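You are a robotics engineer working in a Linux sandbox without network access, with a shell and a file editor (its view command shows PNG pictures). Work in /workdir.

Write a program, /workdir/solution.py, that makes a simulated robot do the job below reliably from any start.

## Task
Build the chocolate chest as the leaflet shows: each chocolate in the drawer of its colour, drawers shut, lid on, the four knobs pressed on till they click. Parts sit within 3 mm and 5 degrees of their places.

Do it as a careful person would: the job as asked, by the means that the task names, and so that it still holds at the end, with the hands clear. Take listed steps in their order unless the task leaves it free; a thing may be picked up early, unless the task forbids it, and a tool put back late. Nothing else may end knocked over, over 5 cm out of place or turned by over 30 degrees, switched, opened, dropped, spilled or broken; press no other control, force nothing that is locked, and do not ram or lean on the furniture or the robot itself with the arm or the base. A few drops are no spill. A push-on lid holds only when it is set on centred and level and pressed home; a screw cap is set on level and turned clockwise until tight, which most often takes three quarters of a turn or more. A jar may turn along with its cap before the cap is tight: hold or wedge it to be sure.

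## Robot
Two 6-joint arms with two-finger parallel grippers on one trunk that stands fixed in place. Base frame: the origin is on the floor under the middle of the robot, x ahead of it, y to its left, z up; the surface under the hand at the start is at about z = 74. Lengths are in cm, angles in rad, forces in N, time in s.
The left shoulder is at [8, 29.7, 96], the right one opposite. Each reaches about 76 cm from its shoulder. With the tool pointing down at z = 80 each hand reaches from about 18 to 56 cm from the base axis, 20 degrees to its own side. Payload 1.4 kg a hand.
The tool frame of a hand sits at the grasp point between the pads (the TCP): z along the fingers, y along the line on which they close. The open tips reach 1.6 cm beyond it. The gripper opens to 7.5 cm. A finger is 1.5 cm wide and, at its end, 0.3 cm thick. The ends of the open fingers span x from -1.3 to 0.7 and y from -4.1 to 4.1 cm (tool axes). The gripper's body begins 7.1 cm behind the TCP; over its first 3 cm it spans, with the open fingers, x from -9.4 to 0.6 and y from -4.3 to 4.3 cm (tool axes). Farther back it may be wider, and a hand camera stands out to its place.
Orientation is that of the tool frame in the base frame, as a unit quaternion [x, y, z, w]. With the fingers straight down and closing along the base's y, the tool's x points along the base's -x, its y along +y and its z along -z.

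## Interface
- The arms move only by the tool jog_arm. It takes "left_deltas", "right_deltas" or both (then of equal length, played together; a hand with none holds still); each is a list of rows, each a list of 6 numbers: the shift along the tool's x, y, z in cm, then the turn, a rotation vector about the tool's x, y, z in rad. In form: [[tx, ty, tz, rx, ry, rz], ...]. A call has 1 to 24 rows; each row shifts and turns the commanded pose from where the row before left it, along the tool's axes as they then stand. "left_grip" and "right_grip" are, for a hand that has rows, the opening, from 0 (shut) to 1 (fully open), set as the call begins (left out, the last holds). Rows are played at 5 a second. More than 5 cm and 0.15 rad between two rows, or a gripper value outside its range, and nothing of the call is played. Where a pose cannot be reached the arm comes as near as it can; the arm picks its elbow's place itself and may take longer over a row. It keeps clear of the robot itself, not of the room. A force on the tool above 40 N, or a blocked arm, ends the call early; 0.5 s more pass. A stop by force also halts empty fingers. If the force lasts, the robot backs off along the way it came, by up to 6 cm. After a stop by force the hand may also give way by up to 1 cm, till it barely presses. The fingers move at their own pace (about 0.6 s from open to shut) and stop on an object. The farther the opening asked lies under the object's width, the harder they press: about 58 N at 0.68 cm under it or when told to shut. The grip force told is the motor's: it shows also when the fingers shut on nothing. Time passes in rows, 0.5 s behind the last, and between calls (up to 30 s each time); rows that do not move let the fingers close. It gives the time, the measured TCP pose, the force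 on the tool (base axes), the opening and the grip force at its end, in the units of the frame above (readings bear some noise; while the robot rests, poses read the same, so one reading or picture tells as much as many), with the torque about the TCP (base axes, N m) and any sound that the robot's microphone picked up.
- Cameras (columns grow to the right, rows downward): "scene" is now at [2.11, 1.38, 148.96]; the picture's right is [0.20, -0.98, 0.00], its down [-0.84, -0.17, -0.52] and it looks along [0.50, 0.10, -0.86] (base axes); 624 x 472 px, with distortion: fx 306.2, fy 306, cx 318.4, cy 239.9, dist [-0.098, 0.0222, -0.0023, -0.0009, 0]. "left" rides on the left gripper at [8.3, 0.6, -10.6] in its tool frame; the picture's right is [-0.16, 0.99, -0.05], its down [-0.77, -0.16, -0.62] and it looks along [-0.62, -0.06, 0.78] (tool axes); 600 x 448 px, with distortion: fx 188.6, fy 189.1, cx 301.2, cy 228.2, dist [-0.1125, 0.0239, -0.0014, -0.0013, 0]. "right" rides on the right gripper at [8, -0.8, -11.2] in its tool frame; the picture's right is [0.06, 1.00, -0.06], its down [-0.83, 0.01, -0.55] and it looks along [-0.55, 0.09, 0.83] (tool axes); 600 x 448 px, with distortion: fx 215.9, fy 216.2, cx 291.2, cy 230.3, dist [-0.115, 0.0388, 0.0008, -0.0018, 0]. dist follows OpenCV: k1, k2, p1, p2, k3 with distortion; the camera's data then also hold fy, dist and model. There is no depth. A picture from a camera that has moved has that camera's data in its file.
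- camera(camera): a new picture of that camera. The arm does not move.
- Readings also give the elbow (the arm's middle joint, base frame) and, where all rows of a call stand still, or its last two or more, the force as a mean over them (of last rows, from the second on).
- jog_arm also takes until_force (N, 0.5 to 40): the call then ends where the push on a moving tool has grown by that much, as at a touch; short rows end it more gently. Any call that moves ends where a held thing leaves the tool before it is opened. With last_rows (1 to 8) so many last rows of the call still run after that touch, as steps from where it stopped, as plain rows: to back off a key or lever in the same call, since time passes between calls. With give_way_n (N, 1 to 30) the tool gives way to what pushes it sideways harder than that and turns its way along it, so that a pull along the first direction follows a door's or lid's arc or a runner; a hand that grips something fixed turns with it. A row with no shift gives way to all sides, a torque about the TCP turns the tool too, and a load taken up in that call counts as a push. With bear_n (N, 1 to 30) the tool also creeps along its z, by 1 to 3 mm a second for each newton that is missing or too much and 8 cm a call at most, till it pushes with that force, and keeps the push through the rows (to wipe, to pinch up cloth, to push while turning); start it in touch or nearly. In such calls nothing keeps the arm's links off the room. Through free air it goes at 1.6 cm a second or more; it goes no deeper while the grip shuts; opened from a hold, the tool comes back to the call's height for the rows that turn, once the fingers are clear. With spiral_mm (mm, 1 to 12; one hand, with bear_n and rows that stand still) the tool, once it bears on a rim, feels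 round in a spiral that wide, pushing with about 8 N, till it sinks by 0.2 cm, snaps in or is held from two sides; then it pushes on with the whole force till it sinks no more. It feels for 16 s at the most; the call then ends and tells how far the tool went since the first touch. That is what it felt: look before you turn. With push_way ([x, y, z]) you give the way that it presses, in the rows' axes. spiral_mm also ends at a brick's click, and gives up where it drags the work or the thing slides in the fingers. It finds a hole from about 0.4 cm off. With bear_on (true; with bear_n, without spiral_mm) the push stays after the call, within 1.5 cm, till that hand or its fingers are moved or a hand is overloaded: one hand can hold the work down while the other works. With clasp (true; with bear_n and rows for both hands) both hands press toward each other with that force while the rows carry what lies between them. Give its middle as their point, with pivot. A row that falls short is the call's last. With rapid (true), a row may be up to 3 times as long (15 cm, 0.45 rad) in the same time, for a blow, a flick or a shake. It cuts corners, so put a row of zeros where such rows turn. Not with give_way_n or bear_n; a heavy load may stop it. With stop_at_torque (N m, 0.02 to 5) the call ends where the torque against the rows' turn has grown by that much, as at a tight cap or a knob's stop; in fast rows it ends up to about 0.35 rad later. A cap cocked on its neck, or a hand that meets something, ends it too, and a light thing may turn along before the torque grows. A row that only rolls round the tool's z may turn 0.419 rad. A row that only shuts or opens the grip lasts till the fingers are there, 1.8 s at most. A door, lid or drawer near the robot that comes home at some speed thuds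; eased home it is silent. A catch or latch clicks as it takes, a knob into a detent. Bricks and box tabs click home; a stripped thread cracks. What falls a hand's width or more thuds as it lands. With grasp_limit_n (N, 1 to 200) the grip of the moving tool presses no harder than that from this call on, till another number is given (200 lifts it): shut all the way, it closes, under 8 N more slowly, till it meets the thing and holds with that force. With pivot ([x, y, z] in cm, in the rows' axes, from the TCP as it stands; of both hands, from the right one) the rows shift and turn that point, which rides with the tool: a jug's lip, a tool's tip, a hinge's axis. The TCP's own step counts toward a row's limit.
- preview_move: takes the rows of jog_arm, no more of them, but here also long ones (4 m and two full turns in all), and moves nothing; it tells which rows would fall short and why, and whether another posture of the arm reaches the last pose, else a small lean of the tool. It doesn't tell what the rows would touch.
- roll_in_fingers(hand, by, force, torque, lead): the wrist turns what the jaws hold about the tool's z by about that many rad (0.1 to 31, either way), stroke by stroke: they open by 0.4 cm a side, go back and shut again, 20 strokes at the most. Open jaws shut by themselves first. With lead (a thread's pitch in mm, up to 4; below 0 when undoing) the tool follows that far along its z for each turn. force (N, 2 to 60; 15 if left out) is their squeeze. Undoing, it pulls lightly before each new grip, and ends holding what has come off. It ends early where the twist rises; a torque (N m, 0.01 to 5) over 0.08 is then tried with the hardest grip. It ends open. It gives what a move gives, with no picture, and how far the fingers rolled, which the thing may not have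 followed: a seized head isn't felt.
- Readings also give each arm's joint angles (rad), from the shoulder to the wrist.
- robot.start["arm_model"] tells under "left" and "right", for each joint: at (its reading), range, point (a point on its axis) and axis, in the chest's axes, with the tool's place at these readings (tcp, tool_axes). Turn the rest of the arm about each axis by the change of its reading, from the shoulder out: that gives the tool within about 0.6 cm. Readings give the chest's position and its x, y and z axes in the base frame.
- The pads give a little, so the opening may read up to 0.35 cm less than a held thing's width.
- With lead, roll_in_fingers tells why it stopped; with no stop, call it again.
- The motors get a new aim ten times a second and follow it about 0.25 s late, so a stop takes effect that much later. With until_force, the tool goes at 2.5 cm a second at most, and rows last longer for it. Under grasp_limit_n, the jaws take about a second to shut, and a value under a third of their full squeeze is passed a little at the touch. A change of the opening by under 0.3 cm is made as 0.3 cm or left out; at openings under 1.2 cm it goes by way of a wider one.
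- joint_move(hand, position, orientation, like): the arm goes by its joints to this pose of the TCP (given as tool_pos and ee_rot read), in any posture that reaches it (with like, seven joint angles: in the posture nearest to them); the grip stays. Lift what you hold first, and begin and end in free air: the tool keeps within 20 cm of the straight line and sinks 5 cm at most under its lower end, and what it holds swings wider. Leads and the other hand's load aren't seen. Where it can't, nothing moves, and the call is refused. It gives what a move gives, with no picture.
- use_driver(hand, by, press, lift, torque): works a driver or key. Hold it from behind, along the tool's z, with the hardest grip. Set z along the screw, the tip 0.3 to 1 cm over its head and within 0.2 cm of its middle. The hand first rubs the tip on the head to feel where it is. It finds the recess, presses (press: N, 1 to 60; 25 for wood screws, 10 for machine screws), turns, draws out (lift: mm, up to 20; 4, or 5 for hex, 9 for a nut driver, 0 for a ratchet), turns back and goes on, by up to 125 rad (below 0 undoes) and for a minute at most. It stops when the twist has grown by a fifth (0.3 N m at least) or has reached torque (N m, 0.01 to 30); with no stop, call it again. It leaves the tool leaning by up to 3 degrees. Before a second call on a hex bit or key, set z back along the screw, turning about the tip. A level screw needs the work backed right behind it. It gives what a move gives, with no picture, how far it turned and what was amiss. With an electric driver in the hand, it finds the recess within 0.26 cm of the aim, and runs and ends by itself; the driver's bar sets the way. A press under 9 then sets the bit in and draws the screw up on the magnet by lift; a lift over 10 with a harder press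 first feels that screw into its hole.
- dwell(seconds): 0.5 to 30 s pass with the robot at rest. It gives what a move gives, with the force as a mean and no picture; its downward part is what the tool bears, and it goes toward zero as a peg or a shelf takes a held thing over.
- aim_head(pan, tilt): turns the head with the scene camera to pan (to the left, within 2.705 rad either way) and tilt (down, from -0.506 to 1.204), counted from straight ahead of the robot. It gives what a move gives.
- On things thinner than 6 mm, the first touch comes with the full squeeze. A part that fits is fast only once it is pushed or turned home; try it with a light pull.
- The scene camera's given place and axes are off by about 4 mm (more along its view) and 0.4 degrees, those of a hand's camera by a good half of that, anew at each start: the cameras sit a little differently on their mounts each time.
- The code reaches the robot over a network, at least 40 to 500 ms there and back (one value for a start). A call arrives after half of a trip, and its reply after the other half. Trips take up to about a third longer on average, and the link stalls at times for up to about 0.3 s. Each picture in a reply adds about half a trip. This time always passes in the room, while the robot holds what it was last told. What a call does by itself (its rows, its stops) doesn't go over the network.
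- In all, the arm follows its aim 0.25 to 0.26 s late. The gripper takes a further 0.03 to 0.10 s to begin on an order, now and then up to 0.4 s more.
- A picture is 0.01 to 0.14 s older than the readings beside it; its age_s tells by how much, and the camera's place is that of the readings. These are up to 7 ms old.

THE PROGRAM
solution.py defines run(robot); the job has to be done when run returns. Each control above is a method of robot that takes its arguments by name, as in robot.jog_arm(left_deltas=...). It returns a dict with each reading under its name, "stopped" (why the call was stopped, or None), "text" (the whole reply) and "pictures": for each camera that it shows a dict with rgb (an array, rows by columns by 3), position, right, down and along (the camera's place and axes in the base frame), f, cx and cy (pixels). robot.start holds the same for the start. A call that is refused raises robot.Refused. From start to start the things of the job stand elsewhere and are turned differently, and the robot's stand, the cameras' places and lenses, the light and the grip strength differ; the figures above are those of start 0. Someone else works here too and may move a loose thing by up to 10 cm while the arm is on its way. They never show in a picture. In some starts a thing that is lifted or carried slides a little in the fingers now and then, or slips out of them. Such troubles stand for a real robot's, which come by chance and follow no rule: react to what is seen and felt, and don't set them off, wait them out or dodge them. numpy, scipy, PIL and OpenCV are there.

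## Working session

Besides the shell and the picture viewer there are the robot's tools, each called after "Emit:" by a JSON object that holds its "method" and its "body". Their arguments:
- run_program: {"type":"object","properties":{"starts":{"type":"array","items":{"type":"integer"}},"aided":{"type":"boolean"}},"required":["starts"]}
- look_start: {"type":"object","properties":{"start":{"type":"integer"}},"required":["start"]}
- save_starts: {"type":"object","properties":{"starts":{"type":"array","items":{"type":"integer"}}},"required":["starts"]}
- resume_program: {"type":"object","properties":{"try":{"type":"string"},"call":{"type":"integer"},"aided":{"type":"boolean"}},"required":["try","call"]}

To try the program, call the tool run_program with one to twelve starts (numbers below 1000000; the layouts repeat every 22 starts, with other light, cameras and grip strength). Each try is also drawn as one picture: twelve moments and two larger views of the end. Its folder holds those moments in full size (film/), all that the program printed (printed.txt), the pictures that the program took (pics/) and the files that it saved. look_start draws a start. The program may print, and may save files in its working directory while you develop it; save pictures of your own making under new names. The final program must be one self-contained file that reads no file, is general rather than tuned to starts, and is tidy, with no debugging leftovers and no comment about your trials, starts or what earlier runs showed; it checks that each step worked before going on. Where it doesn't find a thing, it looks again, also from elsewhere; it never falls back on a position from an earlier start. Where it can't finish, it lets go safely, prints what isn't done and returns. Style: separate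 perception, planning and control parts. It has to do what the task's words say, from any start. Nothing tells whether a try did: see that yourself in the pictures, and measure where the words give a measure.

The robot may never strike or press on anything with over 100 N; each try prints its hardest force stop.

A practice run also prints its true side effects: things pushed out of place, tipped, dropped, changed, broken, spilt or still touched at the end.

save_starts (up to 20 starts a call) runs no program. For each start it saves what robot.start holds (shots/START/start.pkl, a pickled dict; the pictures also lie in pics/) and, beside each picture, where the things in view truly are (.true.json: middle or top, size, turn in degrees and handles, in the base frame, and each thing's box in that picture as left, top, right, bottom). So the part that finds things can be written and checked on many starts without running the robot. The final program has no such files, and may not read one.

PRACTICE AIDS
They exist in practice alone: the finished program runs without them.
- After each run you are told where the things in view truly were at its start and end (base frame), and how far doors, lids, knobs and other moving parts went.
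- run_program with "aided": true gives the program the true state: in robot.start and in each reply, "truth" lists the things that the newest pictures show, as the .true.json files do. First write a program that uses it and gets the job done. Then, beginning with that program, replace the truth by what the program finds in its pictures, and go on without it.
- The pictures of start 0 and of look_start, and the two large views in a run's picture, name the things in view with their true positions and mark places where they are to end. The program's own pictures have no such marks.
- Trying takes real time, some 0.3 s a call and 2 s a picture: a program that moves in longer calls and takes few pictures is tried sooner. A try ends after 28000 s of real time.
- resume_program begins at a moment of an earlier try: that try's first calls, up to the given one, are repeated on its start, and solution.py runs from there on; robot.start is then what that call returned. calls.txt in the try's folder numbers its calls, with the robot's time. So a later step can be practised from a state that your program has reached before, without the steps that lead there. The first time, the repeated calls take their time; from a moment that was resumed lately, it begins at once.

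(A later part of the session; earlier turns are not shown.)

```bash
cd /workdir && cat src/f_tracker.py src/g_search.py
```

```text
# =============================================================================
# Perception 3: fitting the models to a picture
# =============================================================================

TELLING = np.array([0.3, 0.5, 1, 1, 1, 1, 1, 1, 0.4, 0.6, 0, 0], np.float32)
FACING_SURE = 1.0
HALF_TURN = pose(R=rot_z(math.pi))


class View:
    """One picture, taken while the robot stood as the belief has it."""

    def __init__(self, belief, name, lens, shot):
        self.belief, self.name, self.lens = belief, name, lens
        self.told, self.image = camera_pose(shot), lens.develop(shot["rgb"])
        self.hsv = to_hsv(cv2.GaussianBlur(self.image, (0, 0), 0.7))
        self.cache, self.fits, self.focus = {}, {}, ()

    def camera(self):
        return self.belief.camera(self.name, self.told)

    def colour_map(self, colour, level=0):
        """Likeness to a colour, halved in size `level` times."""
        if (colour, level) not in self.cache:
            self.cache[colour, level] = (cv2.pyrDown(self.colour_map(colour, level - 1)) if level
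                                         else likeness(self.hsv, colour))
        return self.cache[colour, level]

    def bodies(self):
        """All that may show, as {thing: (shape, pose in the camera's frame, scale)}."""
        belief, back = self.belief, inv(self.camera()[0])
        placed = {part: (part.shape, back @ belief.pose(part), belief.scale)
                  for part in belief.located()}
        for hand in HANDS:
            for i, (shape, T, _) in enumerate(belief.robot_bodies(hand)):
                if i == 0 or hand != self.name:
                    placed[(hand, i) if i else hand] = (shape, back @ T, 1)
        return placed

    def stage(self, placed):
        return Stage(self.lens, placed, inv(self.camera()[0]) @ pose(Z * (self.belief.table + MAT)))

    def confirms(self, part):
        return part in self.fits and self.fits[part].good

    def denies(self, part):
        return part in self.fits and not self.fits[part].good and self.fits[part].shown > 0.35


def may_hide(body, other_body):
    (a, near), (b, far) = ((apply(T, s.middle * k), s.radius * k) for s, T, k in (body, other_body))
    cones = sum(math.asin(r / norm(c)) if r < norm(c) else math.pi for c, r in ((a, near), (b, far)))
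    return math.acos(np.clip(unit(a) @ unit(b), -1, 1)) < cones + 0.1


class Fit:
    """Fits one body to a view. `spread` is the covariance of its twist and growth."""

    def __init__(self, view, body, others, spread):
        self.view, self.body, self.spread = view, body, spread
        self.others = [b for b in others if may_hide(body, b)]
        self.mat = inv(view.camera()[0]) @ pose(Z * (view.belief.table + MAT))
        self.change = np.zeros(7)
        self.good, self.support, self.fill, self.shown, self.surface = False, 0.0, 0.0, 0.0, None
        if not self.trace():
            return
        doubt = self.doubt()
        if doubt > 2.0:
            self.lock_on(doubt)
            if not self.trace():
                return
        if doubt > 1.0:
            self.snap(5)
            self.snap(4)
            if not self.trace():
                return
        self.snap(3)
        self.snap(2)
        self.judge()

    def placed(self):
        shape, T, scale = self.body
        return shape, twist(self.change[:6]) @ T, scale * (1 + self.change[6])

    def trace(self):
        shape, T, _ = self.placed()
        lens = self.view.lens
        self.zoom = lens.f / max(norm(apply(T, shape.middle)), 8.0)
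        self.stage = Stage(lens, [self.placed()] + self.others, self.mat)
        self.outline = self.stage.outline(0, np.clip(self.zoom * shape.radius / 20, 1.2, 5.0))
        self.traced_at = self.change.copy()
        self.motion = pixel_jacobian(lens, self.outline.points, T[:3, 3])
        self.across = np.einsum("ni,nik->nk", self.outline.normals, self.motion)
        return len(self.across) >= 8

    def doubt(self):
        return math.sqrt(np.mean(np.sum(self.across @ self.spread * self.across, axis=1)))

    def lock_on(self, doubt):
        """A random search, from blurred to sharp, for the pose that puts the colours right."""
        pick = slice(None, None, len(self.across) // 90 + 1)
        o, rng = self.outline, np.random.default_rng(0)
        top = int(np.clip(math.log2(min(doubt, self.zoom * self.body[0].radius / 2)), 1, 4))
        spread, prior = self.spread * 2, np.linalg.pinv(self.spread, hermitian=True)
        for level in np.round(np.linspace(top, 0, 6)).astype(int):
            values, vectors = np.linalg.eigh(spread)
            trials = self.change + rng.normal(size=(300, 7)) * np.sqrt(abs(values)) @ vectors.T
            pixels = (o.pixels[pick] + np.einsum("nik,mk->mni", self.motion[pick], trials))
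            pixels, score = pixels / 2 ** level, 0
            for colour in np.unique([o.before[pick], o.after[pick]]):
                sign = (o.after[pick] == colour) * 1.0 - (o.before[pick] == colour)
                if TELLING[colour] and sign.any():
                    step, at = (o.normals[pick] * sign[:, None])[sign != 0] * 1.2, pixels[:, sign != 0]
                    chart = self.view.colour_map(colour, level)
                    score = score + TELLING[colour] * (sample(chart, at + step)
                                                       - 0.8 * sample(chart, at - step)).sum(axis=1)
            score = score / pixels.shape[1] - 0.002 * np.sum(trials @ prior * trials, axis=1)
            best = trials[np.argsort(-score)[:24]]
            self.change, spread = best[:10].mean(axis=0), np.cov(best.T) + 0.08 * spread

    def snap(self, reach):
        """Pull the outline onto the nearest fitting edges."""
        moved = SimpleNamespace(**vars(self.outline))
        moved.pixels = moved.pixels + self.motion @ (self.change - self.traced_at)
        offsets, quality = match_edges(self.view.image, moved, reach)
        J, aim = self.across, offsets + self.across @ self.change
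        weight = min(1.0, 1.5 / math.sqrt(len(J))) / (0.4 ** 2 + (0.02 * self.zoom) ** 2)
        for width in (reach * 0.7, reach * 0.5, reach * 0.4, reach * 0.4):
            w = weight * quality / (1 + ((aim - J @ self.change) / width) ** 2) ** 2
            self.information, self.pull = J.T * w @ J, J.T * w @ aim
            self.change = self.spread @ np.linalg.solve(
                np.eye(7) + self.information @ self.spread, self.pull)
        self.matched = (quality > 0.25) & (abs(aim - J @ self.change) < 0.8 + 0.02 * self.zoom)

    def judge(self):
        """Share of the edges found, share of the surface in the right colour, share unhidden."""
        stage, count = self.stage, len(self.body[0].solids)
        low = np.maximum(stage.low[:count].min(axis=0), -200)
        high = np.minimum(stage.high[:count].max(axis=0), np.add(stage.lens.size, 200))
        pixels = low + (high - low) * (np.mgrid[:18, :18].reshape(2, -1).T + 0.5) / 18
        shown = stage.cast(pixels)[1]
        own = (stage.body[shown] == 0) & lookup(stage.lens.valid, pixels)
        alone = Stage(stage.lens, stage.placed[:1], self.mat).cast(pixels)[1] >= 0
        colours = stage.colours[shown[own]]
        fit = likeness(lookup(self.view.hsv, pixels[own]), colours)
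        self.fill = (fit * TELLING[colours]).sum() / max(TELLING[colours].sum(), 1e-6)
        self.fill = min(1.0, self.fill + 0.15 * self.body[0].is_round.all())
        self.shown, self.surface = own.sum() / max(alone.sum(), 1), pixels[own]
        sure = np.where(self.outline.polarity == 0, 1.0, 0.3)
        self.support = (self.matched * sure).sum() / sure.sum()
        self.good = self.support > 0.45 and self.fill > 0.5 and self.support + self.fill > 1.2

    def mottle(self):
        """Share of the flat faces that is much darker or lighter than the rest of its face."""
        stage = self.stage
        depth, shown, normals = stage.cast(self.surface)
        distance = np.sum(stage.lens.rays(self.surface) * normals, axis=1) * depth
        faces = np.unique(np.c_[stage.colours[shown], normals, distance].round(2), axis=0,
                          return_inverse=True)[1].ravel()
        light = np.log(lookup(self.view.hsv, self.surface)[:, 2] + 10)
        usual = np.array([np.median(light[faces == face]) for face in range(faces.max() + 1)])
        return np.mean(ramp(abs(light - usual[faces]), 0.1, 0.3) * ~self.body[0].is_round[shown])

    @cached_property
    def merit(self):
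        return self.support + self.fill - self.mottle() if self.good else 0.0

    def surprise(self, spread):
        """How badly the fit goes with a tighter spread (a chi-square)."""
        free = self.change
        bound = spread @ np.linalg.solve(np.eye(7) + self.information @ spread, self.pull)
        return (bound @ (self.pull - self.information @ bound)
                + (free - bound) @ (2 * self.pull - self.information @ (free + bound)))


def relative(view, thing):
    """How a thing's twist in the camera's frame, and its growth, depend on the state."""
    belief, (camera, camera_J) = view.belief, view.camera()
    growth = belief.columns("scale", [[isinstance(thing, Part) / belief.scale]])
    return np.vstack([adjoint(inv(camera)) @ (belief.frame(thing)[1] - camera_J), growth])


def freedom(part):
    if part.parent in HANDS:
        return ON_PADS + np.array([0, 0.1, 0, 0.1, 0, 0.1]) * (part.kind == "lid")
    if part.parent is None:
        return ON_TABLE
    return ON_RUNNERS if part.kind == "drawer" else ANY_WAY


def check_facing(view, drawer):
    """Weigh which end of a drawer shows the gold peg, and turn the model round if need be."""
    placed = view.bodies()
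    _, T, scale = placed[drawer]
    lens, stage = view.lens, view.stage(list(placed.values()))
    for sign, end in ((1, T), (-1, T @ HALF_TURN)):
        peg = apply(end, (PEG[:3, 3] - Y * 0.3) * scale)
        face = apply(end, (PEG[:3, 3] + [(x, -0.02, z) for x in (-1.5, 1.5) for z in (-0.5, 0, 0.5)])
                     * scale)
        points = np.vstack([peg, face])
        size = 0.4 * lens.f / peg[2]
        if (-unit(peg) @ -end[:3, 1] < 0.25 or size < 2.2 or not lens.sees(points).all()
                or (stage.cast(lens.project(points))[0] < points[:, 2] - 0.8).any()):
            continue
        spots = lens.project(peg) + np.mgrid[-5:6, -5:6].T * size / 5
        plain = np.median(sample(view.image, lens.project(face)[None])[0], axis=0)
        basis = np.c_[plain, unit(np.array([1.0, 0.8, 0.35])) * norm(plain)]
        gold = np.linalg.lstsq(basis, sample(view.image, spots).reshape(-1, 3).T, rcond=None)[0][1]
        gold = gold.reshape(11, 11) / (0.45 if drawer.flavour == "red" else 0.18)
        if gold[::10, ::10].max() < 1:
            drawer.facing += sign * np.clip(2 * gold[2:9, 2:9].max() - 2, -1, 1) * min(size / 3, 2)
    if drawer.facing < 0:
        drawer.local = drawer.local @ HALF_TURN
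    drawer.facing = min(abs(drawer.facing), 2.5)


def track_part(view, part, slack):
    """Fit a part that may have shifted by about `slack`, and update the belief.

    What it carries is fitted along with it, as far as that is not in focus itself.
    """
    belief, J, placed = view.belief, relative(view, part), view.bodies()
    movers = {part} if view.confirms(part.root()) else {part, part.root()}
    spread = J @ belief.cov @ J.T
    loose = np.hstack([J[:, belief.slots[m]] * freedom(m) * slack for m in movers])
    body = joined(belief.pieces(part, view.focus)), *placed[part][1:]
    others = [placed[thing] for thing in placed if thing not in belief.family(part, view.focus)]
    fit = Fit(view, body, others, spread * 1.5 + loose @ loose.T)
    if fit.good:
        if fit.surprise(spread) > 16:
            for mover in movers:
                belief.loosen(mover, freedom(mover) * max(slack, 0.2))
        belief.update(J, fit.information, fit.pull)
        if part.kind == "drawer" and part.root() is part:
            check_facing(view, part)
    view.fits[part] = fit
    return fit.good


def track_fingers(view):
    """The hand's own fingers tell how its camera sits on the bracket."""
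    belief, J, placed = view.belief, relative(view, view.name), view.bodies()
    fit = Fit(view, placed.pop(view.name), list(placed.values()), J @ belief.cov @ J.T)
    if fit.good:
        belief.update(J, fit.information * 0.3, fit.pull * 0.3)
    view.fits[view.name] = fit


def track(view, focus=(), most=7):
    """Update the belief by the parts in focus and the other parts that show best."""
    belief, placed = view.belief, view.bodies()
    view.focus, sizes = focus, {}
    for part in belief.located():
        shape, T, scale = placed[part]
        points = apply(T, shape.skin[::len(shape.skin) // 40 + 1] * scale)
        share = view.lens.sees(points).mean()
        edge_on = part.kind == "divider" and part.parent == view.name
        if shape.traced.any() and not edge_on and share > (0.1 if part in focus else 0.5):
            sizes[part] = share * shape.radius / norm(points.mean(axis=0))
    for rank, part in enumerate(sorted(sizes, key=lambda p: (p.root() is not p, -sizes[p]))):
        if part in focus:
            track_part(view, part, 0.08) or track_part(view, part, 0.7)
        elif rank < most and part.root() is part:
            track_part(view, part, 0.04)


# =============================================================================
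# Perception 4: finding parts anywhere on the table, and reading the leaflet
# =============================================================================

def resting(shape, R, scale):
    """The pose over the table's origin in which the shape, turned by R, just touches it."""
    middle = R @ shape.middle * scale
    lowest = (shape.skin @ R[2]).min() * scale if R[2, 2] < 0.9999 else 0
    return pose((-middle[0], -middle[1], -lowest), R)


def come_to_rest(belief, part, T):
    """The pose on the table into which a part settles when it is let go at T."""
    face = max([UPRIGHT, *TIPPED[part.kind], *(R @ rot_z(math.pi) for R in TIPPED[part.kind])],
               key=lambda R: R[2] @ T[2, :3])[2]
    up = T[:3, :3] @ face
    R = rot_exp(unit(np.cross(up, Z)) * math.acos(min(up[2], 1.0))) @ T[:3, :3]
    middle = apply(T, part.shape.middle * belief.scale)
    return shifted(resting(part.shape, R, belief.scale), (*middle[:2], belief.table))


def on_level(view, pixels, height):
    """Where the pixels' rays meet the level `height` above the table."""
    camera = view.camera()[0]
    rays = view.lens.rays(pixels) @ camera[:3, :3].T
    drop = view.belief.table + height - camera[2, 3]
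    return camera[:3, 3] + rays * drop / np.minimum(rays[..., 2:], -1e-3)


def table_outline(view):
    """The corners of the green table top, as far as the view shows it."""
    green = view.colour_map(COLOUR["table"], 1) * view.lens.valid[::2, ::2] > 0.6
    green = cv2.morphologyEx(green.astype("u1"), cv2.MORPH_OPEN, np.ones((3, 3), "u1"))
    brightness = view.hsv[::2, ::2, 2]
    green &= brightness > 0.55 * (brightness * green).sum() / (green.sum() + 1)
    _, labels, stats, _ = cv2.connectedComponentsWithStats(green)
    areas = stats[1:, cv2.CC_STAT_AREA]
    large = np.isin(labels, 1 + np.nonzero(areas > areas.sum() / 20)[0])
    spots = on_level(view, np.argwhere(large)[:, ::-1] * 2, 0)[:, :2]
    spots = np.vstack([spots[norm(spots - WORK_AREA.mean(axis=0), axis=1) < 70], WORK_AREA])
    return cv2.convexHull(spots.astype("f4"))


def side_wall(outline):
    """The plane, facing the robot, of the wall along the table's left edge."""
    sideways = min((rot_z(yaw)[:, 1] for yaw in np.linspace(-0.6, 0.6, 121)),
                   key=lambda way: np.ptp(outline @ way[:2]))
    return np.append(-sideways, (outline @ sideways[:2]).max() - 1.0)


def inside(outline, point):
    return cv2.pointPolygonTest(outline, (float(point[0]), float(point[1])), True)


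def blobs(view, colour, placed, join=0):
    """Middles and areas of the patches of a colour that no known body accounts for."""
    known = np.zeros(view.image.shape[:2], "u1")
    for shape, T, scale in placed:
        for piece in shape.solids:
            if piece.colour == colour or piece.colour >= COLOUR["wood"]:
                corners = apply(T, piece.corners * scale)
                if (corners[:, 2] > NEAR).sum() > 2:
                    pixels = view.lens.project(corners[corners[:, 2] > NEAR])
                    cv2.fillConvexPoly(known, cv2.convexHull(pixels.round().astype("i4")), 1)
    mask = (view.colour_map(colour) > 0.5) & view.lens.valid
    mask = (mask & (cv2.dilate(known, np.ones((3, 3), "u1")) == 0)).astype("u1")
    mask = cv2.morphologyEx(mask, cv2.MORPH_CLOSE if join > 0 else cv2.MORPH_OPEN,
                            np.ones((abs(join) + 1,) * 2, "u1"))
    _, _, stats, middles = cv2.connectedComponentsWithStats(mask)
    return middles[1:], stats[1:, cv2.CC_STAT_AREA]


def match_shapes(view, shape, colour, others, poses, middle):
    """Slide the shape at each pose over the picture; gives overlaps and poses."""
    lens, back, scale = view.lens, inv(view.camera()[0]), view.belief.scale
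    centre, depth = lens.project(apply(back, middle)), apply(back, middle)[2]
    corners = np.vstack([apply(back @ T, shape.boxes.reshape(-1, 3) * scale) for T in poses])
    if corners[:, 2].min() < NEAR:
        return []
    step = max(abs(lens.project(corners) - centre).max() / 13, 0.4)
    level = int(np.clip(math.log2(step) + 0.3, 0, 4))
    window, patch = (centre + np.mgrid[-n:n + 1, -n:n + 1].T * step for n in (27, 17))
    near = [b for b in others if may_hide((shape, back @ poses[0], 2 * scale), b)]
    stage = view.stage(near or others[:1])
    distance, shown = (a.reshape(55, 55) for a in stage.cast(window.reshape(-1, 2))[:2])
    open_view = ((distance > depth) & lookup(lens.valid, window)).astype("f4")
    bare = open_view * (shown < 0)
    mat = bare * sample(view.colour_map(COLOUR["table"], level), window / 2 ** level)
    charts, found = {}, []

    def overlap(chart, mask):
        return cv2.matchTemplate(chart, mask.astype("f4"), cv2.TM_CCORR)

    for T in poses:
        model = view.stage([(shape, back @ T, scale)])
        colours = model.colours[model.cast(patch.reshape(-1, 2))[1]].reshape(35, 35)
        weights = np.where(colours == COLOUR["table"], 0, TELLING[colours])
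        hits = 0
        for c in {colour, *np.unique(colours[weights > 0])}:
            if c not in charts:
                charts[c] = (sample(view.colour_map(c, level), window / 2 ** level) * open_view
                             * (stage.colours[shown] != c))
            hits = hits + overlap(charts[c], weights * (colours == c))
        body = (colours != COLOUR["table"]).astype("u1")
        rim = (cv2.dilate(body, np.ones((9, 9), "u1")) - body) * TELLING[colour]
        score = hits / (overlap(0.3 + 0.7 * open_view, weights) + overlap(charts[colour], rim) + 1)
        score *= overlap(mat, rim) >= 0.25 * overlap(bare, rim) - 4
        _, best, _, place = cv2.minMaxLoc(score)
        spot = on_level(view, centre + (np.array(place) - 10) * step, middle[2] - view.belief.table)
        found.append((best, shifted(T, spot - middle)))
    return found


def sightings(view, part, shape, others, table):
    """Pixels where a patch of the part's colour and of a likely size lies over the table."""
    corners = shape.boxes[shape.colours == part.colour].reshape(-1, 3)
    size = np.prod(np.ptp(corners, axis=0).clip(1.5) * view.belief.scale) ** (1 / 3)
    join = {"carcass": 6, "lid": 6, "shelf": -3}.get(part.kind, 0)
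    for pixel, area in zip(*blobs(view, part.colour, others, join)):
        spot = on_level(view, pixel, shape.middle[2])
        share = area / (size * view.lens.f / apply(inv(view.camera()[0]), spot)[2]) ** 2
        if area >= 6 and 0.1 < share < 6 and inside(table, spot) > -1:
            yield pixel


def headings(part, R):
    """The turn R at all yaws in which the part looks different."""
    level = abs(R[2, 2]) > 0.99
    count = 24 if not level or part.kind == "carcass" else 1 if part.is_round else 12
    return [rot_z(k * math.pi / 12) @ R for k in range(count)]


def levels_under(view, pixel, others):
    """Heights of what a thing that is seen at a pixel may lie on: the table, or other parts."""
    pixels, camera = pixel + np.mgrid[-6:7:6, -6:7:6].reshape(2, -1).T, view.camera()[0]
    depth, shown, normals = view.stage(others).cast(pixels)
    heights = apply(camera, view.lens.rays(pixels) * depth[:, None])[:, 2] - view.belief.table
    return {0.0, *heights[(shown >= 0) & (normals @ camera[2, :3] > 0.99) & (heights < 12)].round(1)}


Guess = namedtuple("Guess", "score merit pose askew")


def weigh(view, shape, others, T, overlap, askew):
    """Fit a shape from the pose T on. Unless askew, it keeps its height and its side up."""
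    belief, back = view.belief, inv(view.camera()[0])
    doubt = [0.9, 0.9, 0.9, 0.18, 0.18, 0.18] if askew else [0.6, 0.6, 0.3, 0.01, 0.01, 0.12]
    loose = np.vstack([adjoint(back @ pose(apply(T, shape.middle))) * doubt, np.zeros(6)])
    spread = loose @ loose.T + np.diag([0] * 6 + [belief.cov[0, 0]])
    fit = Fit(view, (shape, back @ T, belief.scale), others, spread)
    found = inv(back) @ fit.placed()[1]
    if not askew:
        pixel = view.lens.project(apply(back, found[:3, 3]))
        found = pose(on_level(view, pixel, T[2, 3] - belief.table),
                     rot_z(yaw_of(found @ inv(T))) @ T[:3, :3])
    return Guess(fit.merit + overlap / 2, fit.merit, found, askew)


def guesses(view, part, table, turns):
    """Poses in which a view may show a part that lies in one of some ways, or (None) askew."""
    belief, scale, shape = view.belief, view.belief.scale, joined(view.belief.pieces(part))
    others = [body for thing, body in view.bodies().items() if thing not in belief.family(part)]
    groups = ([headings(part, R) for R in turns] if turns
              else Rotation.random(1200, random_state=0).as_matrix().reshape(4, -1, 3, 3))
    pixels, matches = list(sightings(view, part, shape, others, table)), []
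    if part.located:
        expected = view.lens.project(apply(view.bodies()[part][1], shape.middle * scale))
        pixels = sorted(pixels, key=lambda pixel: norm(pixel - expected))[:1]
    for pixel, group in itertools.product(pixels, groups):
        rise = np.mean([apply(resting(shape, R, scale), shape.middle * scale)[2] for R in group[:20]])
        for level in levels_under(view, pixel, others) if turns and part.tumbled else [0]:
            middle = on_level(view, pixel, level + rise)
            poses = [pose(middle - R @ shape.middle * scale, R) for R in group]
            found = match_shapes(view, shape, part.colour, others, poses, middle)
            matches += sorted(found, key=lambda match: -match[0])[:6 if turns else 15]
    matches = sorted(matches, key=lambda match: -match[0])[:8 * len(turns) if turns else 60]
    if part.located and matches and not turns:
        matches.append((matches[0][0], belief.pose(part)))
    weighed = [weigh(view, shape, others, T, overlap, not turns)
               for overlap, T in matches if overlap > 0.45]
    return [guess for guess in weighed if guess.merit]


def adopt(view, part, guess):
    sigma = ANY_WAY * 0.6 if guess.askew else ON_TABLE * 0.8
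    view.belief.put(part, None, shifted(guess.pose, -Z * view.belief.table), sigma)
    part.facing = 0.0
    track_part(view, part, 0.0)


def find(view, part, table):
    """Search a view for a part that stands upright."""
    found = guesses(view, part, table, [UPRIGHT])
    if found:
        adopt(view, part, max(found, key=lambda guess: guess.score))


def is_alike(belief, part, T):
    """Whether a pose is about the one that is believed, leaving turns on the spot aside."""
    known, middle = belief.pose(part), part.shape.middle * belief.scale
    same_axis = abs(known[:3, 2] @ T[:3, 2]) if part.kind == "divider" else known[:3, 2] @ T[:3, 2]
    return (part.located and norm(apply(known, middle) - apply(T, middle)) < 1.2 and same_axis > 0.95
            and (part.is_round or abs(known[:3, 1] @ T[:3, 1]) > 0.95))


def has_support(belief, part, T):
    """Whether there is anything that a part at T could lean on."""
    body = part.shape, T, belief.scale
    return any(gap_between(body, (p.shape, belief.pose(p), belief.scale), 1.0) < 0.8
               for p in belief.located() if p.root() is not part)


def make_out(view, part, table):
    """Search a close view for a part that may lie in any way. Plain ways get the preference."""
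    def rank(guess):
        return (guess.score + 0.1 * (tilt_of(guess.pose) < 0.1) - 0.2 * guess.askew
                + 0.1 * (view.confirms(part) and is_alike(belief, part, guess.pose)))

    belief = view.belief
    found = guesses(view, part, table, [UPRIGHT, *TIPPED[part.kind]])
    if part.tumbled and all(guess.merit < 1.6 for guess in found):
        found += [guess for guess in guesses(view, part, table, None)
                  if guess.merit > 1.45 and has_support(belief, part, guess.pose)]
    best = max(found, key=rank, default=None)
    if best and not (view.confirms(part) and is_alike(belief, part, best.pose)):
        adopt(view, part, best)
    return part.located and view.confirms(part)


# Where each bay's colour is printed, in cm to the right and up: the drawer in its panel, in that
# panel's list of parts, and its chocolate in the next panel's list.
LEAFLET_MARKS = ([(0, 0), (6.2, 5.4), (16.6, 5.4)], [(2.2, -1.0), (3.4, 5.4), (13.8, 5.4)],
                 [(-10.7, -7.6), (-4.1, -3.7), (6.3, -3.8)], [(-8.5, -8.5), (-6.9, -3.7), (3.5, -3.8)])


def read_leaflet(view):
    """How well each order of the colours over the bays fits the leaflet, from 0 to 1."""
    back, density = inv(view.camera()[0]), 2.5
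    across, up = np.meshgrid(np.arange(-42, 42, 1 / density), np.arange(0, 45, 1 / density))
    points = np.dstack([across, up, 0 * up])
    votes = dict.fromkeys(itertools.permutations(FLAVOURS), 0.0)
    for distance, yaw in itertools.product((70, 77, 84, 91), np.linspace(-0.4, 0.4, 9)):
        sheet = pose((distance, 15, view.belief.table), rot_z(yaw) @ rot_y(0.4) @ np.c_[-Y, Z, -X])
        flat = sample(view.image, view.lens.project(apply(back @ sheet, points)))
        hsv = to_hsv(flat / cv2.medianBlur(flat.clip(1, 255).astype("u1"), 25) * 160)
        bays = [{} for _ in BAYS]
        for flavour in FLAVOURS:
            chart = cv2.dilate(cv2.blur(likeness(hsv, COLOUR[flavour]), (3, 3)), None) + 0.05
            for bay, marks in zip(bays, LEAFLET_MARKS):
                bay[flavour] = np.prod([np.roll(chart, (-round(y * density), -round(x * density)),
                                                (0, 1)) for x, y in marks], axis=0)
        for a, b, c, d in votes:
            upper_row = cv2.dilate(bays[2][c] * bays[3][d], None, iterations=3)
            fit = float((bays[0][a] * bays[1][b] * upper_row).max()) ** (1 / 12)
            votes[a, b, c, d] = max(votes[a, b, c, d], fit)
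    return votes
```

```bash
cd /workdir && cat src/h_planning.py src/i_ways.py
```

```text
# =============================================================================
# Planning 1: room for the arms
# =============================================================================

MOUNTING_BOARD = (Shape([box("black", (-20, 16.8), (-52, 52), (70, 84.8))] + [
    box("black", (-2, 12), (y - 6, y + 6), (84, 101)) for y in (-30, 30)], 3.0), np.eye(4), 1)
PARKED = {hand: np.array([0.65 * side, -0.75, 0.15, -0.2, 0, 0]) for hand, side in zip(HANDS, (1, -1))}
FULLY_OPEN = 7.5


class Room:
    """What one arm has to keep clear of. `moved` gives other poses for parts, or None for gone."""

    def __init__(self, belief, hand, moved=None, with_other_arm=True):
        self.belief, self.hand = belief, hand
        poses = {part: belief.pose(part) for part in belief.located()}
        for part, T in (moved or {}).items():
            for kin in belief.family(part):
                poses[kin] = None if T is None else T @ inv(belief.pose(part)) @ belief.pose(kin)
        self.bodies = [(part.shape, T, belief.scale) for part, T in poses.items() if T is not None]
        self.bodies += [MOUNTING_BOARD] + belief.robot_bodies(other(hand)) * with_other_arm
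        self.middles = np.array([apply(T, shape.middle * k) for shape, T, k in self.bodies])
        self.radii = np.array([shape.radius * k for shape, _, k in self.bodies])
        self.bounds = np.array([[0, 0, 1, -belief.table], *belief.walls])

    def around(self, body, limit, table=True):
        shape, T, scale = body
        if table:
            planes = self.bounds @ T
            limit = min(limit, (shape.skin @ planes[:, :3].T * scale + planes[:, 3]).min())
        apart = norm(self.middles - apply(T, shape.middle * scale), axis=1) - self.radii
        for index in np.nonzero(apart < shape.radius * scale + limit)[0]:
            limit = gap_between(body, self.bodies[index], limit)
        return limit

    def clearance(self, q, gap, load=(), limit=1.5):
        """Room round the arm at motor angles q; camera and links need more than the fingers."""
        bodies = self.belief.robot_bodies(self.hand, q, gap)
        carried = [((shape, bodies[0][1] @ local, self.belief.scale), 0) for shape, local in load]
        for body, extra in [*zip(bodies[:2] + bodies[-2:], (0, 0.2, 0, 0.5)), *carried]:
            limit = self.around(body, limit + extra) - extra
            if limit < 0:
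                break
        return limit

    def raised(self, q, height):
        """A posture with the tool higher up, leaning ahead if the arm is too short otherwise."""
        T = forward(self.hand, q)
        for lean in (0, 0.15, 0.3, 0.5):
            R = rot_exp(-lean * rot_z(q[0])[:, 1]) @ T[:3, :3]
            higher = inverse(self.hand, pose(T[:3, 3] + Z * height, R), 0.02)
            if higher is not None and higher[2] > -1.1:
                return higher
        return q - np.eye(6)[1] * height / 40

    def route(self, start, goal, gap, load=()):
        """Postures to pass through, by straight moves of the joints."""
        ends = [self.clearance(q, gap, load) for q in (start, goal)]
        tools = [forward(self.hand, q) for q in (start, goal)]
        best, best_excess = None, -np.inf
        for level in (None, 8, 12, 16, 21, 27):
            way = [start, goal]
            if level:
                way[1:1] = [self.raised(q, max(self.belief.table + level - T[2, 3], 0))
                            for q, T in zip(way, tools)]
            excess = np.inf
            for a, b in zip(way, way[1:]):
                for q in np.linspace(a, b, int(abs(b - a) @ JOINT_LEVERS / 2.5) + 2)[1:]:
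                    place = forward(self.hand, q)[:3, 3]
                    needed = min(1.4, *(end - 0.15 + 0.12 * norm(place - T[:3, 3])
                                        for end, T in zip(ends, tools)))
                    excess = min(excess, self.clearance(q, gap, load) - needed)
                    if excess < best_excess:
                        break
            if excess >= 0:
                return way[1:]
            if excess > best_excess:
                best, best_excess = way[1:], excess
        return best


JOINT_LEVERS = np.array([45, 35, 30, 20, 15, 8])


def posture_cost(q):
    """Grows toward the joints' limits, a stretched elbow and a wrist bent far aside."""
    return (max(0, 0.3 - joint_room(q)) * 6 + max(0, -0.3 - q[2]) ** 2 * 4
            + max(0, abs(q[4]) - 0.7) * 3 + 0.1 * abs(q[5]))


def posture(belief, hand, T, margin=0.05):
    q = belief.motors_for(hand, T, margin)
    return q if q is not None and q[2] > -1.2 + margin and abs(q[4]) < 1.3 else None


# =============================================================================
# Planning 2: grasps, and ways to get a part from one grasp to another
# =============================================================================

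PAD_POINT = np.array([-0.1, PAD_MIDDLE, 0.85])


def pinches(style, points, closing, width, spare, pitches, cost=0.0, leans=(0,)):
    """Grasps that close along `closing` on each point, from above or pitched about that axis.

    A lean tips the pads out of true as they close, for more reach; the part then follows them.
    """
    for point, side, pitch, lean in itertools.product(points, (1, -1), pitches, leans):
        heading = math.atan2(-side * closing[0], side * closing[1])
        yield SimpleNamespace(style=style, point=np.array(point, float), width=width, spare=spare,
                              axes=tool_axes(heading, rad(pitch), side * closing[2] * QUARTER),
                              heading=heading, pitch=pitch,
                              lean=rot_exp(np.cross(Z, closing) * rad(lean)),
                              cost=cost + 0.25 * abs(lean) + 0.03 * lean ** 2)


@lru_cache(maxsize=None)
def upright_grasps(kind):
    slopes = (-25, 0, 15, 30, 42)
    if kind == "carcass":
        sides = [(x, y, 7.9) for x in (-6.31, 6.31) for y in (-1.2, 1.0)]
        return [*pinches("wall", sides, X, 0.32, 2.5, slopes, 0.3),
                *pinches("wall", [(x, 3.66, 7.9) for x in (-3, 0, 3)], Y, 0.32, 2.5, slopes),
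                *pinches("wall", [(x, 0, 8.95) for x in (-6.31, 6.31)], X, 0.32, 2.0, slopes, 2.3),
                *pinches("wall", [(x, 3.66, 8.95) for x in (-2, 2)], Y, 0.32, 2.0, slopes, 2.0)]
    if kind == "divider":
        return [*pinches("faces", [(0, y, 2.7) for y in (-2.3, -1.2, 0, 1.2, 2.3)], X, 0.28, 2.0,
                         (20, 30, 42), leans=(0, -4, 4, -8, 8, -11, 11, -14, 14))]
    if kind == "drawer":
        return [*pinches("sides", [(0, y, 1.7) for y in (-2.8, 0, 2.5)], X, 5.33, 2.0, slopes + (36,)),
                *pinches("wall", [(x, 0, 2.3) for x in (-2.56, 2.56)], X, 0.2, 2.0, slopes, 0.7),
                *pinches("wall", [(0, 3.28, 2.3)], Y, 0.2, 2.0, slopes, 0.7),
                *pinches("wall", [(0, -3.22, 3.0)], Y, 0.32, 1.6, slopes, 2.0)]
    if kind == "shelf":
        return [*pinches("middle", [(0, y, 2.4) for y in (-1.2, 0, 1.2)], X, 0.72, 2.5, slopes),
                *pinches("wall", [(x, 0, 2.4) for x in (-5.97, 5.97)], X, 0.2, 2.0, slopes, 1.0),
                *pinches("ends", [(0, 0, 2.4)], Y, 6.42, 2.0, slopes, 1.5)]
    point, width, spare, slopes = {"lid": ((0, 0, 2.15), 3.6, 3.4, (0, 15, 30, 42)),
                                   "chocolate": ((0, 0, 1.55), 2.72, 1.8, (0, 10, 20, 30, 42)),
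                                   "knob": ((0, 0, 1.65), 1.7, 1.8, (-40, 0, 20, 35, 45))}[kind]
    return [grasp for turn in np.arange(12) * math.pi / 12
            for grasp in pinches("round", [point], rot_z(turn) @ X, width, spare, slopes)]


@lru_cache(maxsize=None)
def turning_grasps(kind):
    """Grasps from all round, for parts that have fallen over."""
    around = [quarter + pitch for quarter in range(-180, 180, 90) for pitch in (0, 20, 37, 53, 70)]
    if kind == "carcass":
        sides = [(x, y, 8.0) for x in (-6.31, 6.31) for y in (-2.2, 0.5)]
        return [*pinches("wall", sides, X, 0.32, 2.5, around, 0.5),
                *pinches("wall", [(x, 3.66, 8.2) for x in (-2, 2)], Y, 0.32, 2.5, around, 0.5)]
    if kind == "drawer":
        return [*pinches("sides", [(0, y, 1.65) for y in (-2.0, 2.0)], X, 5.33, 2.0, around, 0.5),
                *pinches("sides", [(x, 2.0, 1.65) for x in (-2.45, 2.45)], Z, 3.29, 2.5, around, 1.0)]
    if kind == "shelf":
        return [*pinches("middle", [(0, y, 2.2) for y in (-2.0, 2.0)], X, 0.72, 2.5, around, 0.5),
                *pinches("ends", [(x, 0, 1.0) for x in (-5.9, 0, 5.9)], Y, 6.42, 2.0, around, 1.5)]
    if kind == "divider":
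        return [grasp for side in (1, -1)
                for grasp in pinches("edges", [(side * 0.75, 0, 1.72)], Y, 6.44, 2.0, around, 1.0)
                if grasp.axes[0, 2] * side < -0.99]
    if kind == "lid":
        return []
    point, width = {"chocolate": ((0, 0, 1.1), 2.72), "knob": ((0, 0, 0.95), 1.7)}[kind]
    return [grasp for turn in np.arange(4) * math.pi / 4
            for grasp in pinches("round", [point], rot_z(turn) @ X, width, 2.2, around, 0.5)]


def lies_upright(belief, part):
    return tilt_of(belief.pose(part)) < 0.15


def tool_in_part(grasp, scale):
    axes = grasp.lean @ grasp.axes
    return pose(grasp.point * scale - axes @ PAD_POINT, axes)


def settled(grasp):
    return SimpleNamespace(**{**vars(grasp), "lean": np.eye(3), "cost": 0.0})


def opening_for(grasp, scale, spare=None):
    return min(grasp.width * scale + (spare or grasp.spare), FULLY_OPEN)


def backed_off(T, distance, way=None):
    return shifted(T, unit(Z - T[:3, 2] if way is None else way) * distance)


def grasp_cost(room, grasp, T, margin, spare=None, way=None):
    """How awkward a grasp is with the part at T; None if it cannot be made.

    The jaws stand `spare` wider than the part, and the hand comes and goes along `way`.
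    """
    belief = room.belief
    tool = T @ tool_in_part(grasp, belief.scale)
    if tool[2, 2] > -0.45:
        return None
    at, before = (posture(belief, room.hand, U, margin) for U in (tool, backed_off(tool, 3, way)))
    if at is None or before is None:
        return None
    opening = opening_for(grasp, belief.scale, spare)
    if room.clearance(at, opening, limit=0.3) < 0.05:
        return None
    aside = room.around(belief.robot_bodies(room.hand, at, opening)[0], 0.6, table=False)
    above = room.clearance(before, opening, limit=0.6)
    if above < 0.1:
        return None
    return (grasp.cost + max(posture_cost(at), posture_cost(before)) + 3 * (0.6 - min(aside, above))
            + 8 * max(0, abs(tool[2, 1]) - 0.25))


def free_spots(belief, part, table, keep_out):
    """Places on the table with room for the part, spread apart, the roomiest first."""
    spots = np.mgrid[24:53:2, -30:50:2].reshape(2, -1).T.astype(float)
    crowd = np.vstack([footprint(belief, p) for p in belief.located() if p.root() is not part]
                      + [keep_out])
    size = norm((part.shape.high - part.shape.low)[:2]) * belief.scale / 2
    room = np.minimum(norm(spots[:, None] - crowd, axis=2).min(axis=1),
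                      [inside(table, spot) - 3 for spot in spots]) - size
    merit = np.minimum(room, 6) - 0.08 * norm(spots - (36, 12), axis=1)
    chosen = []
    for index in np.argsort(-merit):
        if room[index] > 1.2 and all(norm(spots[index] - spot) > 8 for spot, _ in chosen):
            chosen.append((spots[index], 0.3 * max(0, 5 - room[index])))
    return chosen[:7]


def stations_for(belief, part, table, keep_out):
    """Poses (and their costs) in which the part can be let go on the table."""
    spots, turns = free_spots(belief, part, table, keep_out), [UPRIGHT]
    if not lies_upright(belief, part):
        spots = spots[:3]
        turns = [UPRIGHT, rot_x(rad(14)), rot_x(rad(-14))] * (part.kind != "divider") + TIPPED[part.kind]
    return [(pose((*spot, belief.table), rot_z(yaw)) @ resting(part.shape, R, belief.scale),
             cost + 0.5 * (R is not UPRIGHT))
            for R in turns for spot, cost in spots for yaw in np.arange(12) * math.pi / 6]


def plan_transfer(belief, part, hands, end_cost, stations, avoid=()):
    """The cheapest way to a grasp that `end_cost(hand, grasp)` accepts.

    The part may be set down at `stations` (pose, cost) on the way. Gives the first leg as
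    (hand, grasp, station pose or None if that grasp is the last), or None.
    """
    grasps = upright_grasps(part.kind) + turning_grasps(part.kind) * (not lies_upright(belief, part))
    options = list(itertools.product(hands, grasps))
    tools = np.array([tool_in_part(grasp, belief.scale) for _, grasp in options])
    places = [(belief.pose(part), 0.0)] + list(stations)
    ending = np.array([np.inf if (c := end_cost(hand, settled(grasp))) is None else c
                       for hand, grasp in options])
    costs = np.full((len(places), len(options)), np.inf)
    checked, rooms = set(), {}

    def estimate(place):
        for k, ((hand, grasp), tool) in enumerate(zip(options, places[place][0] @ tools)):
            if tool[2, 2] < -0.45 and (q := posture(belief, hand, tool)) is not None:
                costs[place, k] = grasp.cost + posture_cost(q)

    def check(place, k):
        hand, grasp = options[k]
        if (place, hand) not in rooms:
            rooms[place, hand] = Room(belief, hand, {part: places[place][0]}, part.parent in HANDS)
        cost = grasp_cost(rooms[place, hand], grasp, places[place][0], 0.14 if place else 0.05)
        failures = sum(h == hand and g is grasp for h, g in avoid)
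        costs[place, k] = np.inf if cost is None else cost + 1.5 * failures
        checked.add((place, k))

    def cheapest():
        tolls = np.array([np.inf] + [4 + toll for _, toll in stations])[:, None]
        held, history = [costs[0]], []
        for _ in range(3):
            down = held[-1] + costs + tolls
            up = down.min(axis=1, keepdims=True) + costs
            history.append((down.argmin(axis=1), up.argmin(axis=0)))
            held.append(up.min(axis=0))
        total = np.array(held) + ending
        stops, k = np.unravel_index(total.argmin(), total.shape)
        steps = []
        for brought_by, taken_at in history[:stops][::-1]:
            place = taken_at[k]
            steps[:0] = [(place, brought_by[place]), (place, k)]
            k = brought_by[place]
        return total.min(), [(0, k)] + steps

    for batch in ([0], range(1, len(places))):
        for place in batch:
            estimate(place)
        total, steps = cheapest()
        while total < np.inf and not checked.issuperset(steps):
            for step in set(steps) - checked:
                check(*step)
            total, steps = cheapest()
        if total < 4 + ending.min():
            break
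    if total == np.inf:
        return None
    return *options[steps[0][1]], places[steps[1][0]][0] if len(steps) > 1 else None


def plan_view(belief, hand, target, distance, unlike=(), room_needed=3.0, along=None):
    """A posture from which the hand's camera sees a point, if wanted roughly along a line."""
    room, mount = Room(belief, hand), belief.mounts[hand]
    azimuth = math.atan2(*(target - ARM_BASE[hand])[1::-1])
    choices = []
    for turn, pitch, slant in itertools.product(range(-100, 101, 25), (-20, 0, 20, 40, 55), (8, 22)):
        R = tool_axes(azimuth + rad(turn), rad(pitch))
        sight = R @ rot_y(-rad(slant)) @ Z
        q = posture(belief, hand, pose(target - sight * distance - R @ mount[:3, 3], R), 0.1)
        if q is not None and sight[2] < -0.45:
            sameness = sum(math.exp(-norm(q[3:] - seen[3:]) ** 2 / 0.6) for seen in unlike)
            askew = 0 if along is None else 1 - abs(sight @ along)
            choices.append((posture_cost(q) + 0.2 * norm(q - belief.arms[hand].q) + 3 * sameness
                            + 5 * askew, q, sight))
    for _, q, sight in sorted(choices, key=lambda choice: choice[0]):
        line = target - np.outer(np.arange(4, distance - 4, 0.25), sight)
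        hidden = any((moved_planes(s.planes, T, k) @ np.c_[line, np.ones(len(line))].T).max(axis=1).min() < 0
                     for s, T, k in room.bodies if norm(apply(T, s.middle * k) - target) > 2)
        if not hidden and room.clearance(q, FULLY_OPEN, limit=room_needed + 0.1) > room_needed:
            return q
    return None


def work_zone(home, scale):
    """Points that cover the ground needed under and in front of the chest."""
    spots = np.mgrid[-8.25:8.3:1.5, -13:5.1:1, 0:1].reshape(3, -1).T
    return apply(home, spots * scale)[:, :2]


def footprint(belief, part):
    return apply(belief.pose(part), part.shape.skin[::7] * belief.scale)[:, :2]


def in_the_way(belief, carcass, home, margin=2.0):
    zone = work_zone(home, belief.scale)
    return [part for part in belief.located() if part is not carcass and part.parent is None
            and norm(footprint(belief, part)[:, None] - zone, axis=2).min() < margin]


def plan_home(belief, carcass, table):
    """Where to build: within reach of both hands, the open front toward the left shoulder."""
    choices = []
    for reach, bearing in itertools.product((45, 46.5, 48), np.radians(range(-48, -22, 3))):
        spot = ARM_BASE["left"] * (1, 1, 0) + rot_z(bearing)[:, 0] * reach + Z * belief.table
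        home = pose(spot, rot_z(bearing - QUARTER))
        camera_x = apply(home, (3.1, -25, 0))[0]
        cost = (sum(9 if part.kind == "stand" else 1 for part in in_the_way(belief, carcass, home))
                + 0.1 * abs(reach - 45) + 0.3 * max(0, norm((spot - ARM_BASE["right"])[:2]) - 46)
                + 2 * max(0, 20.5 - camera_x)
                + max(0, 3 - min(inside(table, corner) for corner in apply(home, carcass.shape.boxes[0]))))
        choices.append((cost, home))
    return min(choices, key=lambda choice: choice[0])[1]


# =============================================================================
# Planning 3: the way of each part into its seat
# =============================================================================

def stage(y, z, tilt, tolerance, free=False):
    """A pose short of the seat, with the far edge `tilt` degrees down; `free` if nothing touches."""
    return SimpleNamespace(offset=pose((0, y, z), rot_x(-rad(tilt))), free=free,
                           tolerance=np.array(tolerance))


def way_in(points, stages, hands, spare, retreat=None, doubt=(0.04, 0, 0), push=None):
    """`points` on the part are steered through `stages`; new tries are off by multiples of `doubt`."""
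    return SimpleNamespace(points=np.array(points, float), stages=stages, hands=hands, spare=spare,
                           retreat=retreat, doubt=np.array(doubt), push=push)


def last_push(point, opening, lookout):
    """The fingertips push the part home at `point`; then the hand looks at it from `lookout`."""
    return SimpleNamespace(point=np.array(point), opening=opening, lookout=lookout)


def foot(x, y):
    return [(-x, y, 0), (x, y, 0), (-x, -y, 0), (x, -y, 0)]


def drawer_way(sticking_out):
    return way_in(foot(2.6, 3.3), [
        stage(-8.3, 1.0, 0, 1.0),
        stage(-7.3, 0.5, 0, [(0.045, 0.2, 0.15)] * 2 + [(0.08, 0.2, 0.2)] * 2, free=True),
        stage(-5.8, 0.45, 0, (0.15, 0.4, 0.3)),
        stage(-4.5, 0.3, 0, (0.2, 0.45, 0.3)),
        stage(-sticking_out, 0.05, 0, (0.2, 0.4, 0.3))], ("left",), 1.2,
        push=last_push(PEG[:3, 3], 2.8, pose((0, -3.5, 9.5), tool_axes(QUARTER, rad(15)))))


WAYS_IN = {
    "divider": way_in([(0, 3.2, 0), (0, 3.2, 3.4), (0, -3.2, 0)], [
        stage(-6.0, 5.5, 5, 1.0),
        stage(-0.3, 4.1, 5, [(0.03, 0.13, 0.15), (0.07, 0.2, 0.3), (0.1, 0.3, 0.3)], free=True),
        stage(-0.3, 2.9, 5, (0.15, 0.3, 0.4)),
        stage(0.2, 1.5, 1.5, (0.12, 0.35, 0.4)),
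        stage(0.35, 0.05, 1.2, (0.15, 0.7, 0.28))], ("left",), 1.2,
        push=last_push((0, -3.22, 1.6), 0.0, pose((-6, -4.5, 9), tool_axes(rad(62), rad(22))))),
    "lower drawer": drawer_way(2.6),
    "upper drawer": drawer_way(1.95),
    "shelf": way_in(foot(6.0, 3.2), [
        stage(-1.0, 7.0, 6, 1.0),
        stage(-0.35, 5.55, 6, [(0.04, 0.15, 0.15)] * 2 + [(0.06, 0.2, 0.2)] * 2, free=True),
        stage(-0.35, 4.4, 6, (0.15, 0.3, 0.3)),
        stage(0.15, 4.35, 4, (0.15, 0.3, 0.3)),
        stage(0.15, 3.2, 0, (0.2, 0.35, 0.45)),
        stage(0.0, -0.2, 0, (0.2, 0.3, 0.5))], ("left",), 1.5),
    "lid": way_in(foot(6.6, 3.8), [
        stage(0.4, 3.4, 7, 1.0),
        stage(0.4, 1.8, 7, [(0.05, 0.17, 0.17)] * 2 + [(0.07, 0.2, 0.2)] * 2, free=True),
        stage(0.4, 0.85, 7, (0.15, 0.3, 0.3)),
        stage(-0.2, 0.8, 6, (0.15, 0.3, 0.3)),
        stage(-0.15, -0.25, 0, (0.25, 0.35, 0.55))], HANDS, 2.0, Z),
    "chocolate": way_in([(0, 0, 0)], [
        stage(-0.2, 4.2, 0, 1.0),
        stage(-0.2, 3.4, 0, (0.12, 0.2, 0.4), free=True),
        stage(-0.2, 1.2, 0, (0.07, 0.1, 0.2), free=True),
        stage(-0.2, 0.45, 0, (0.15, 0.25, 0.35)),
        stage(0.08, 0.2, 0, (0.2, 0.5, 0.25))], HANDS, 0.45, Z, (0.04, 0.08, 0)),
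    "knob": way_in([(0, 0, 0), (0, 0, 1.8)], [
        stage(1.8, 2.2, 0, 1.0),
        stage(0, 0.85, 0, [(0.04, 0.15, 0.05), (0.08, 0.2, 0.09)], free=True),
        stage(0, -0.1, 0, (0.2, 0.4, 0.25))], ("left",), 1.5, None, (0.02, 0.06, 0)),
}


def seatings(kind):
    """The ways (turn, cost) in which a part may be held while it goes into its seat."""
    if kind == "chocolate":
        return [(pose(Z * 1.3 * abs(rad(lean)), rot_z(rad(yaw)) @ rot_x(rad(lean))), 0.05 * abs(lean))
                for lean in (0, -6, 6, -11, 11) for yaw in range(0, 360, 15)]
    if kind == "knob":
        return [(pose(R=rot_z(QUARTER)), 0.0)]
    return [(np.eye(4), 0.0)] + [(HALF_TURN, 0.0)] * (kind != "drawer")


def plan_seating(belief, part, seat, way):
    """A function that gives the cost and the turn of the best seating for a hand and a grasp."""
    known = {}
    rooms = {hand: Room(belief, hand, {part: None}, False) for hand in way.hands}
    first, last = (seat @ belief.scaled(way.stages[k].offset) for k in (0, -1))

    def cost_of(hand, grasp, turn):
        before = posture(belief, hand, first @ turn @ tool_in_part(grasp, belief.scale))
        if before is None:
            return None
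        cost = grasp_cost(rooms[hand], grasp, last @ turn, 0.15, way.spare, way.retreat)
        return None if cost is None else cost + 2 * posture_cost(before)

    def best(hand, grasp):
        even = pose(R=rot_z(-grasp.heading * part.is_round))
        key = hand, *(even @ tool_in_part(grasp, 1)).round(3).ravel()
        if key not in known:
            choices = [(cost + toll + 0.8 * (1 + ((turn @ even)[:3, :3] @ grasp.axes)[0, 1]), turn)
                       for turn, toll in seatings(part.kind) * (hand in way.hands)
                       if (cost := cost_of(hand, grasp, turn @ even)) is not None]
            known[key] = min(choices, key=lambda choice: choice[0], default=(None, np.eye(4)))
        return known[key][0], known[key][1] @ even

    return best


def plan_backing(belief, carcass, drawer):
    """The right hand's pose on the chest, and its opening, with both fingertips behind a peg."""
    x, _, z = apply(drawer.local, PEG[:3, 3] * belief.scale)
    room, choices = Room(belief, "right"), []
    for (slant, opening), lean in itertools.product(((15, 4.5), (25, 3.6), (35, 2.8), (45, 2.2)),
                                                    (-25, -15)):
        tips = pose((x, BACK_WALL * belief.scale, z), rot_y(rad(slant)) @ tool_axes(QUARTER, rad(lean)))
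        tool = tips @ pose((-0.6, 0, -FINGER_TIP))
        q = posture(belief, "right", belief.pose(carcass) @ shifted(tool, 1.2 * Y))
        if q is not None:
            crowding = 0.5 - room.clearance(q, opening, limit=0.5)
            choices.append((posture_cost(q) + 0.04 * (slant + lean) + 6 * crowding, tool, opening))
    return min(choices, key=lambda choice: choice[0], default=(0, None, None))[1:]
```

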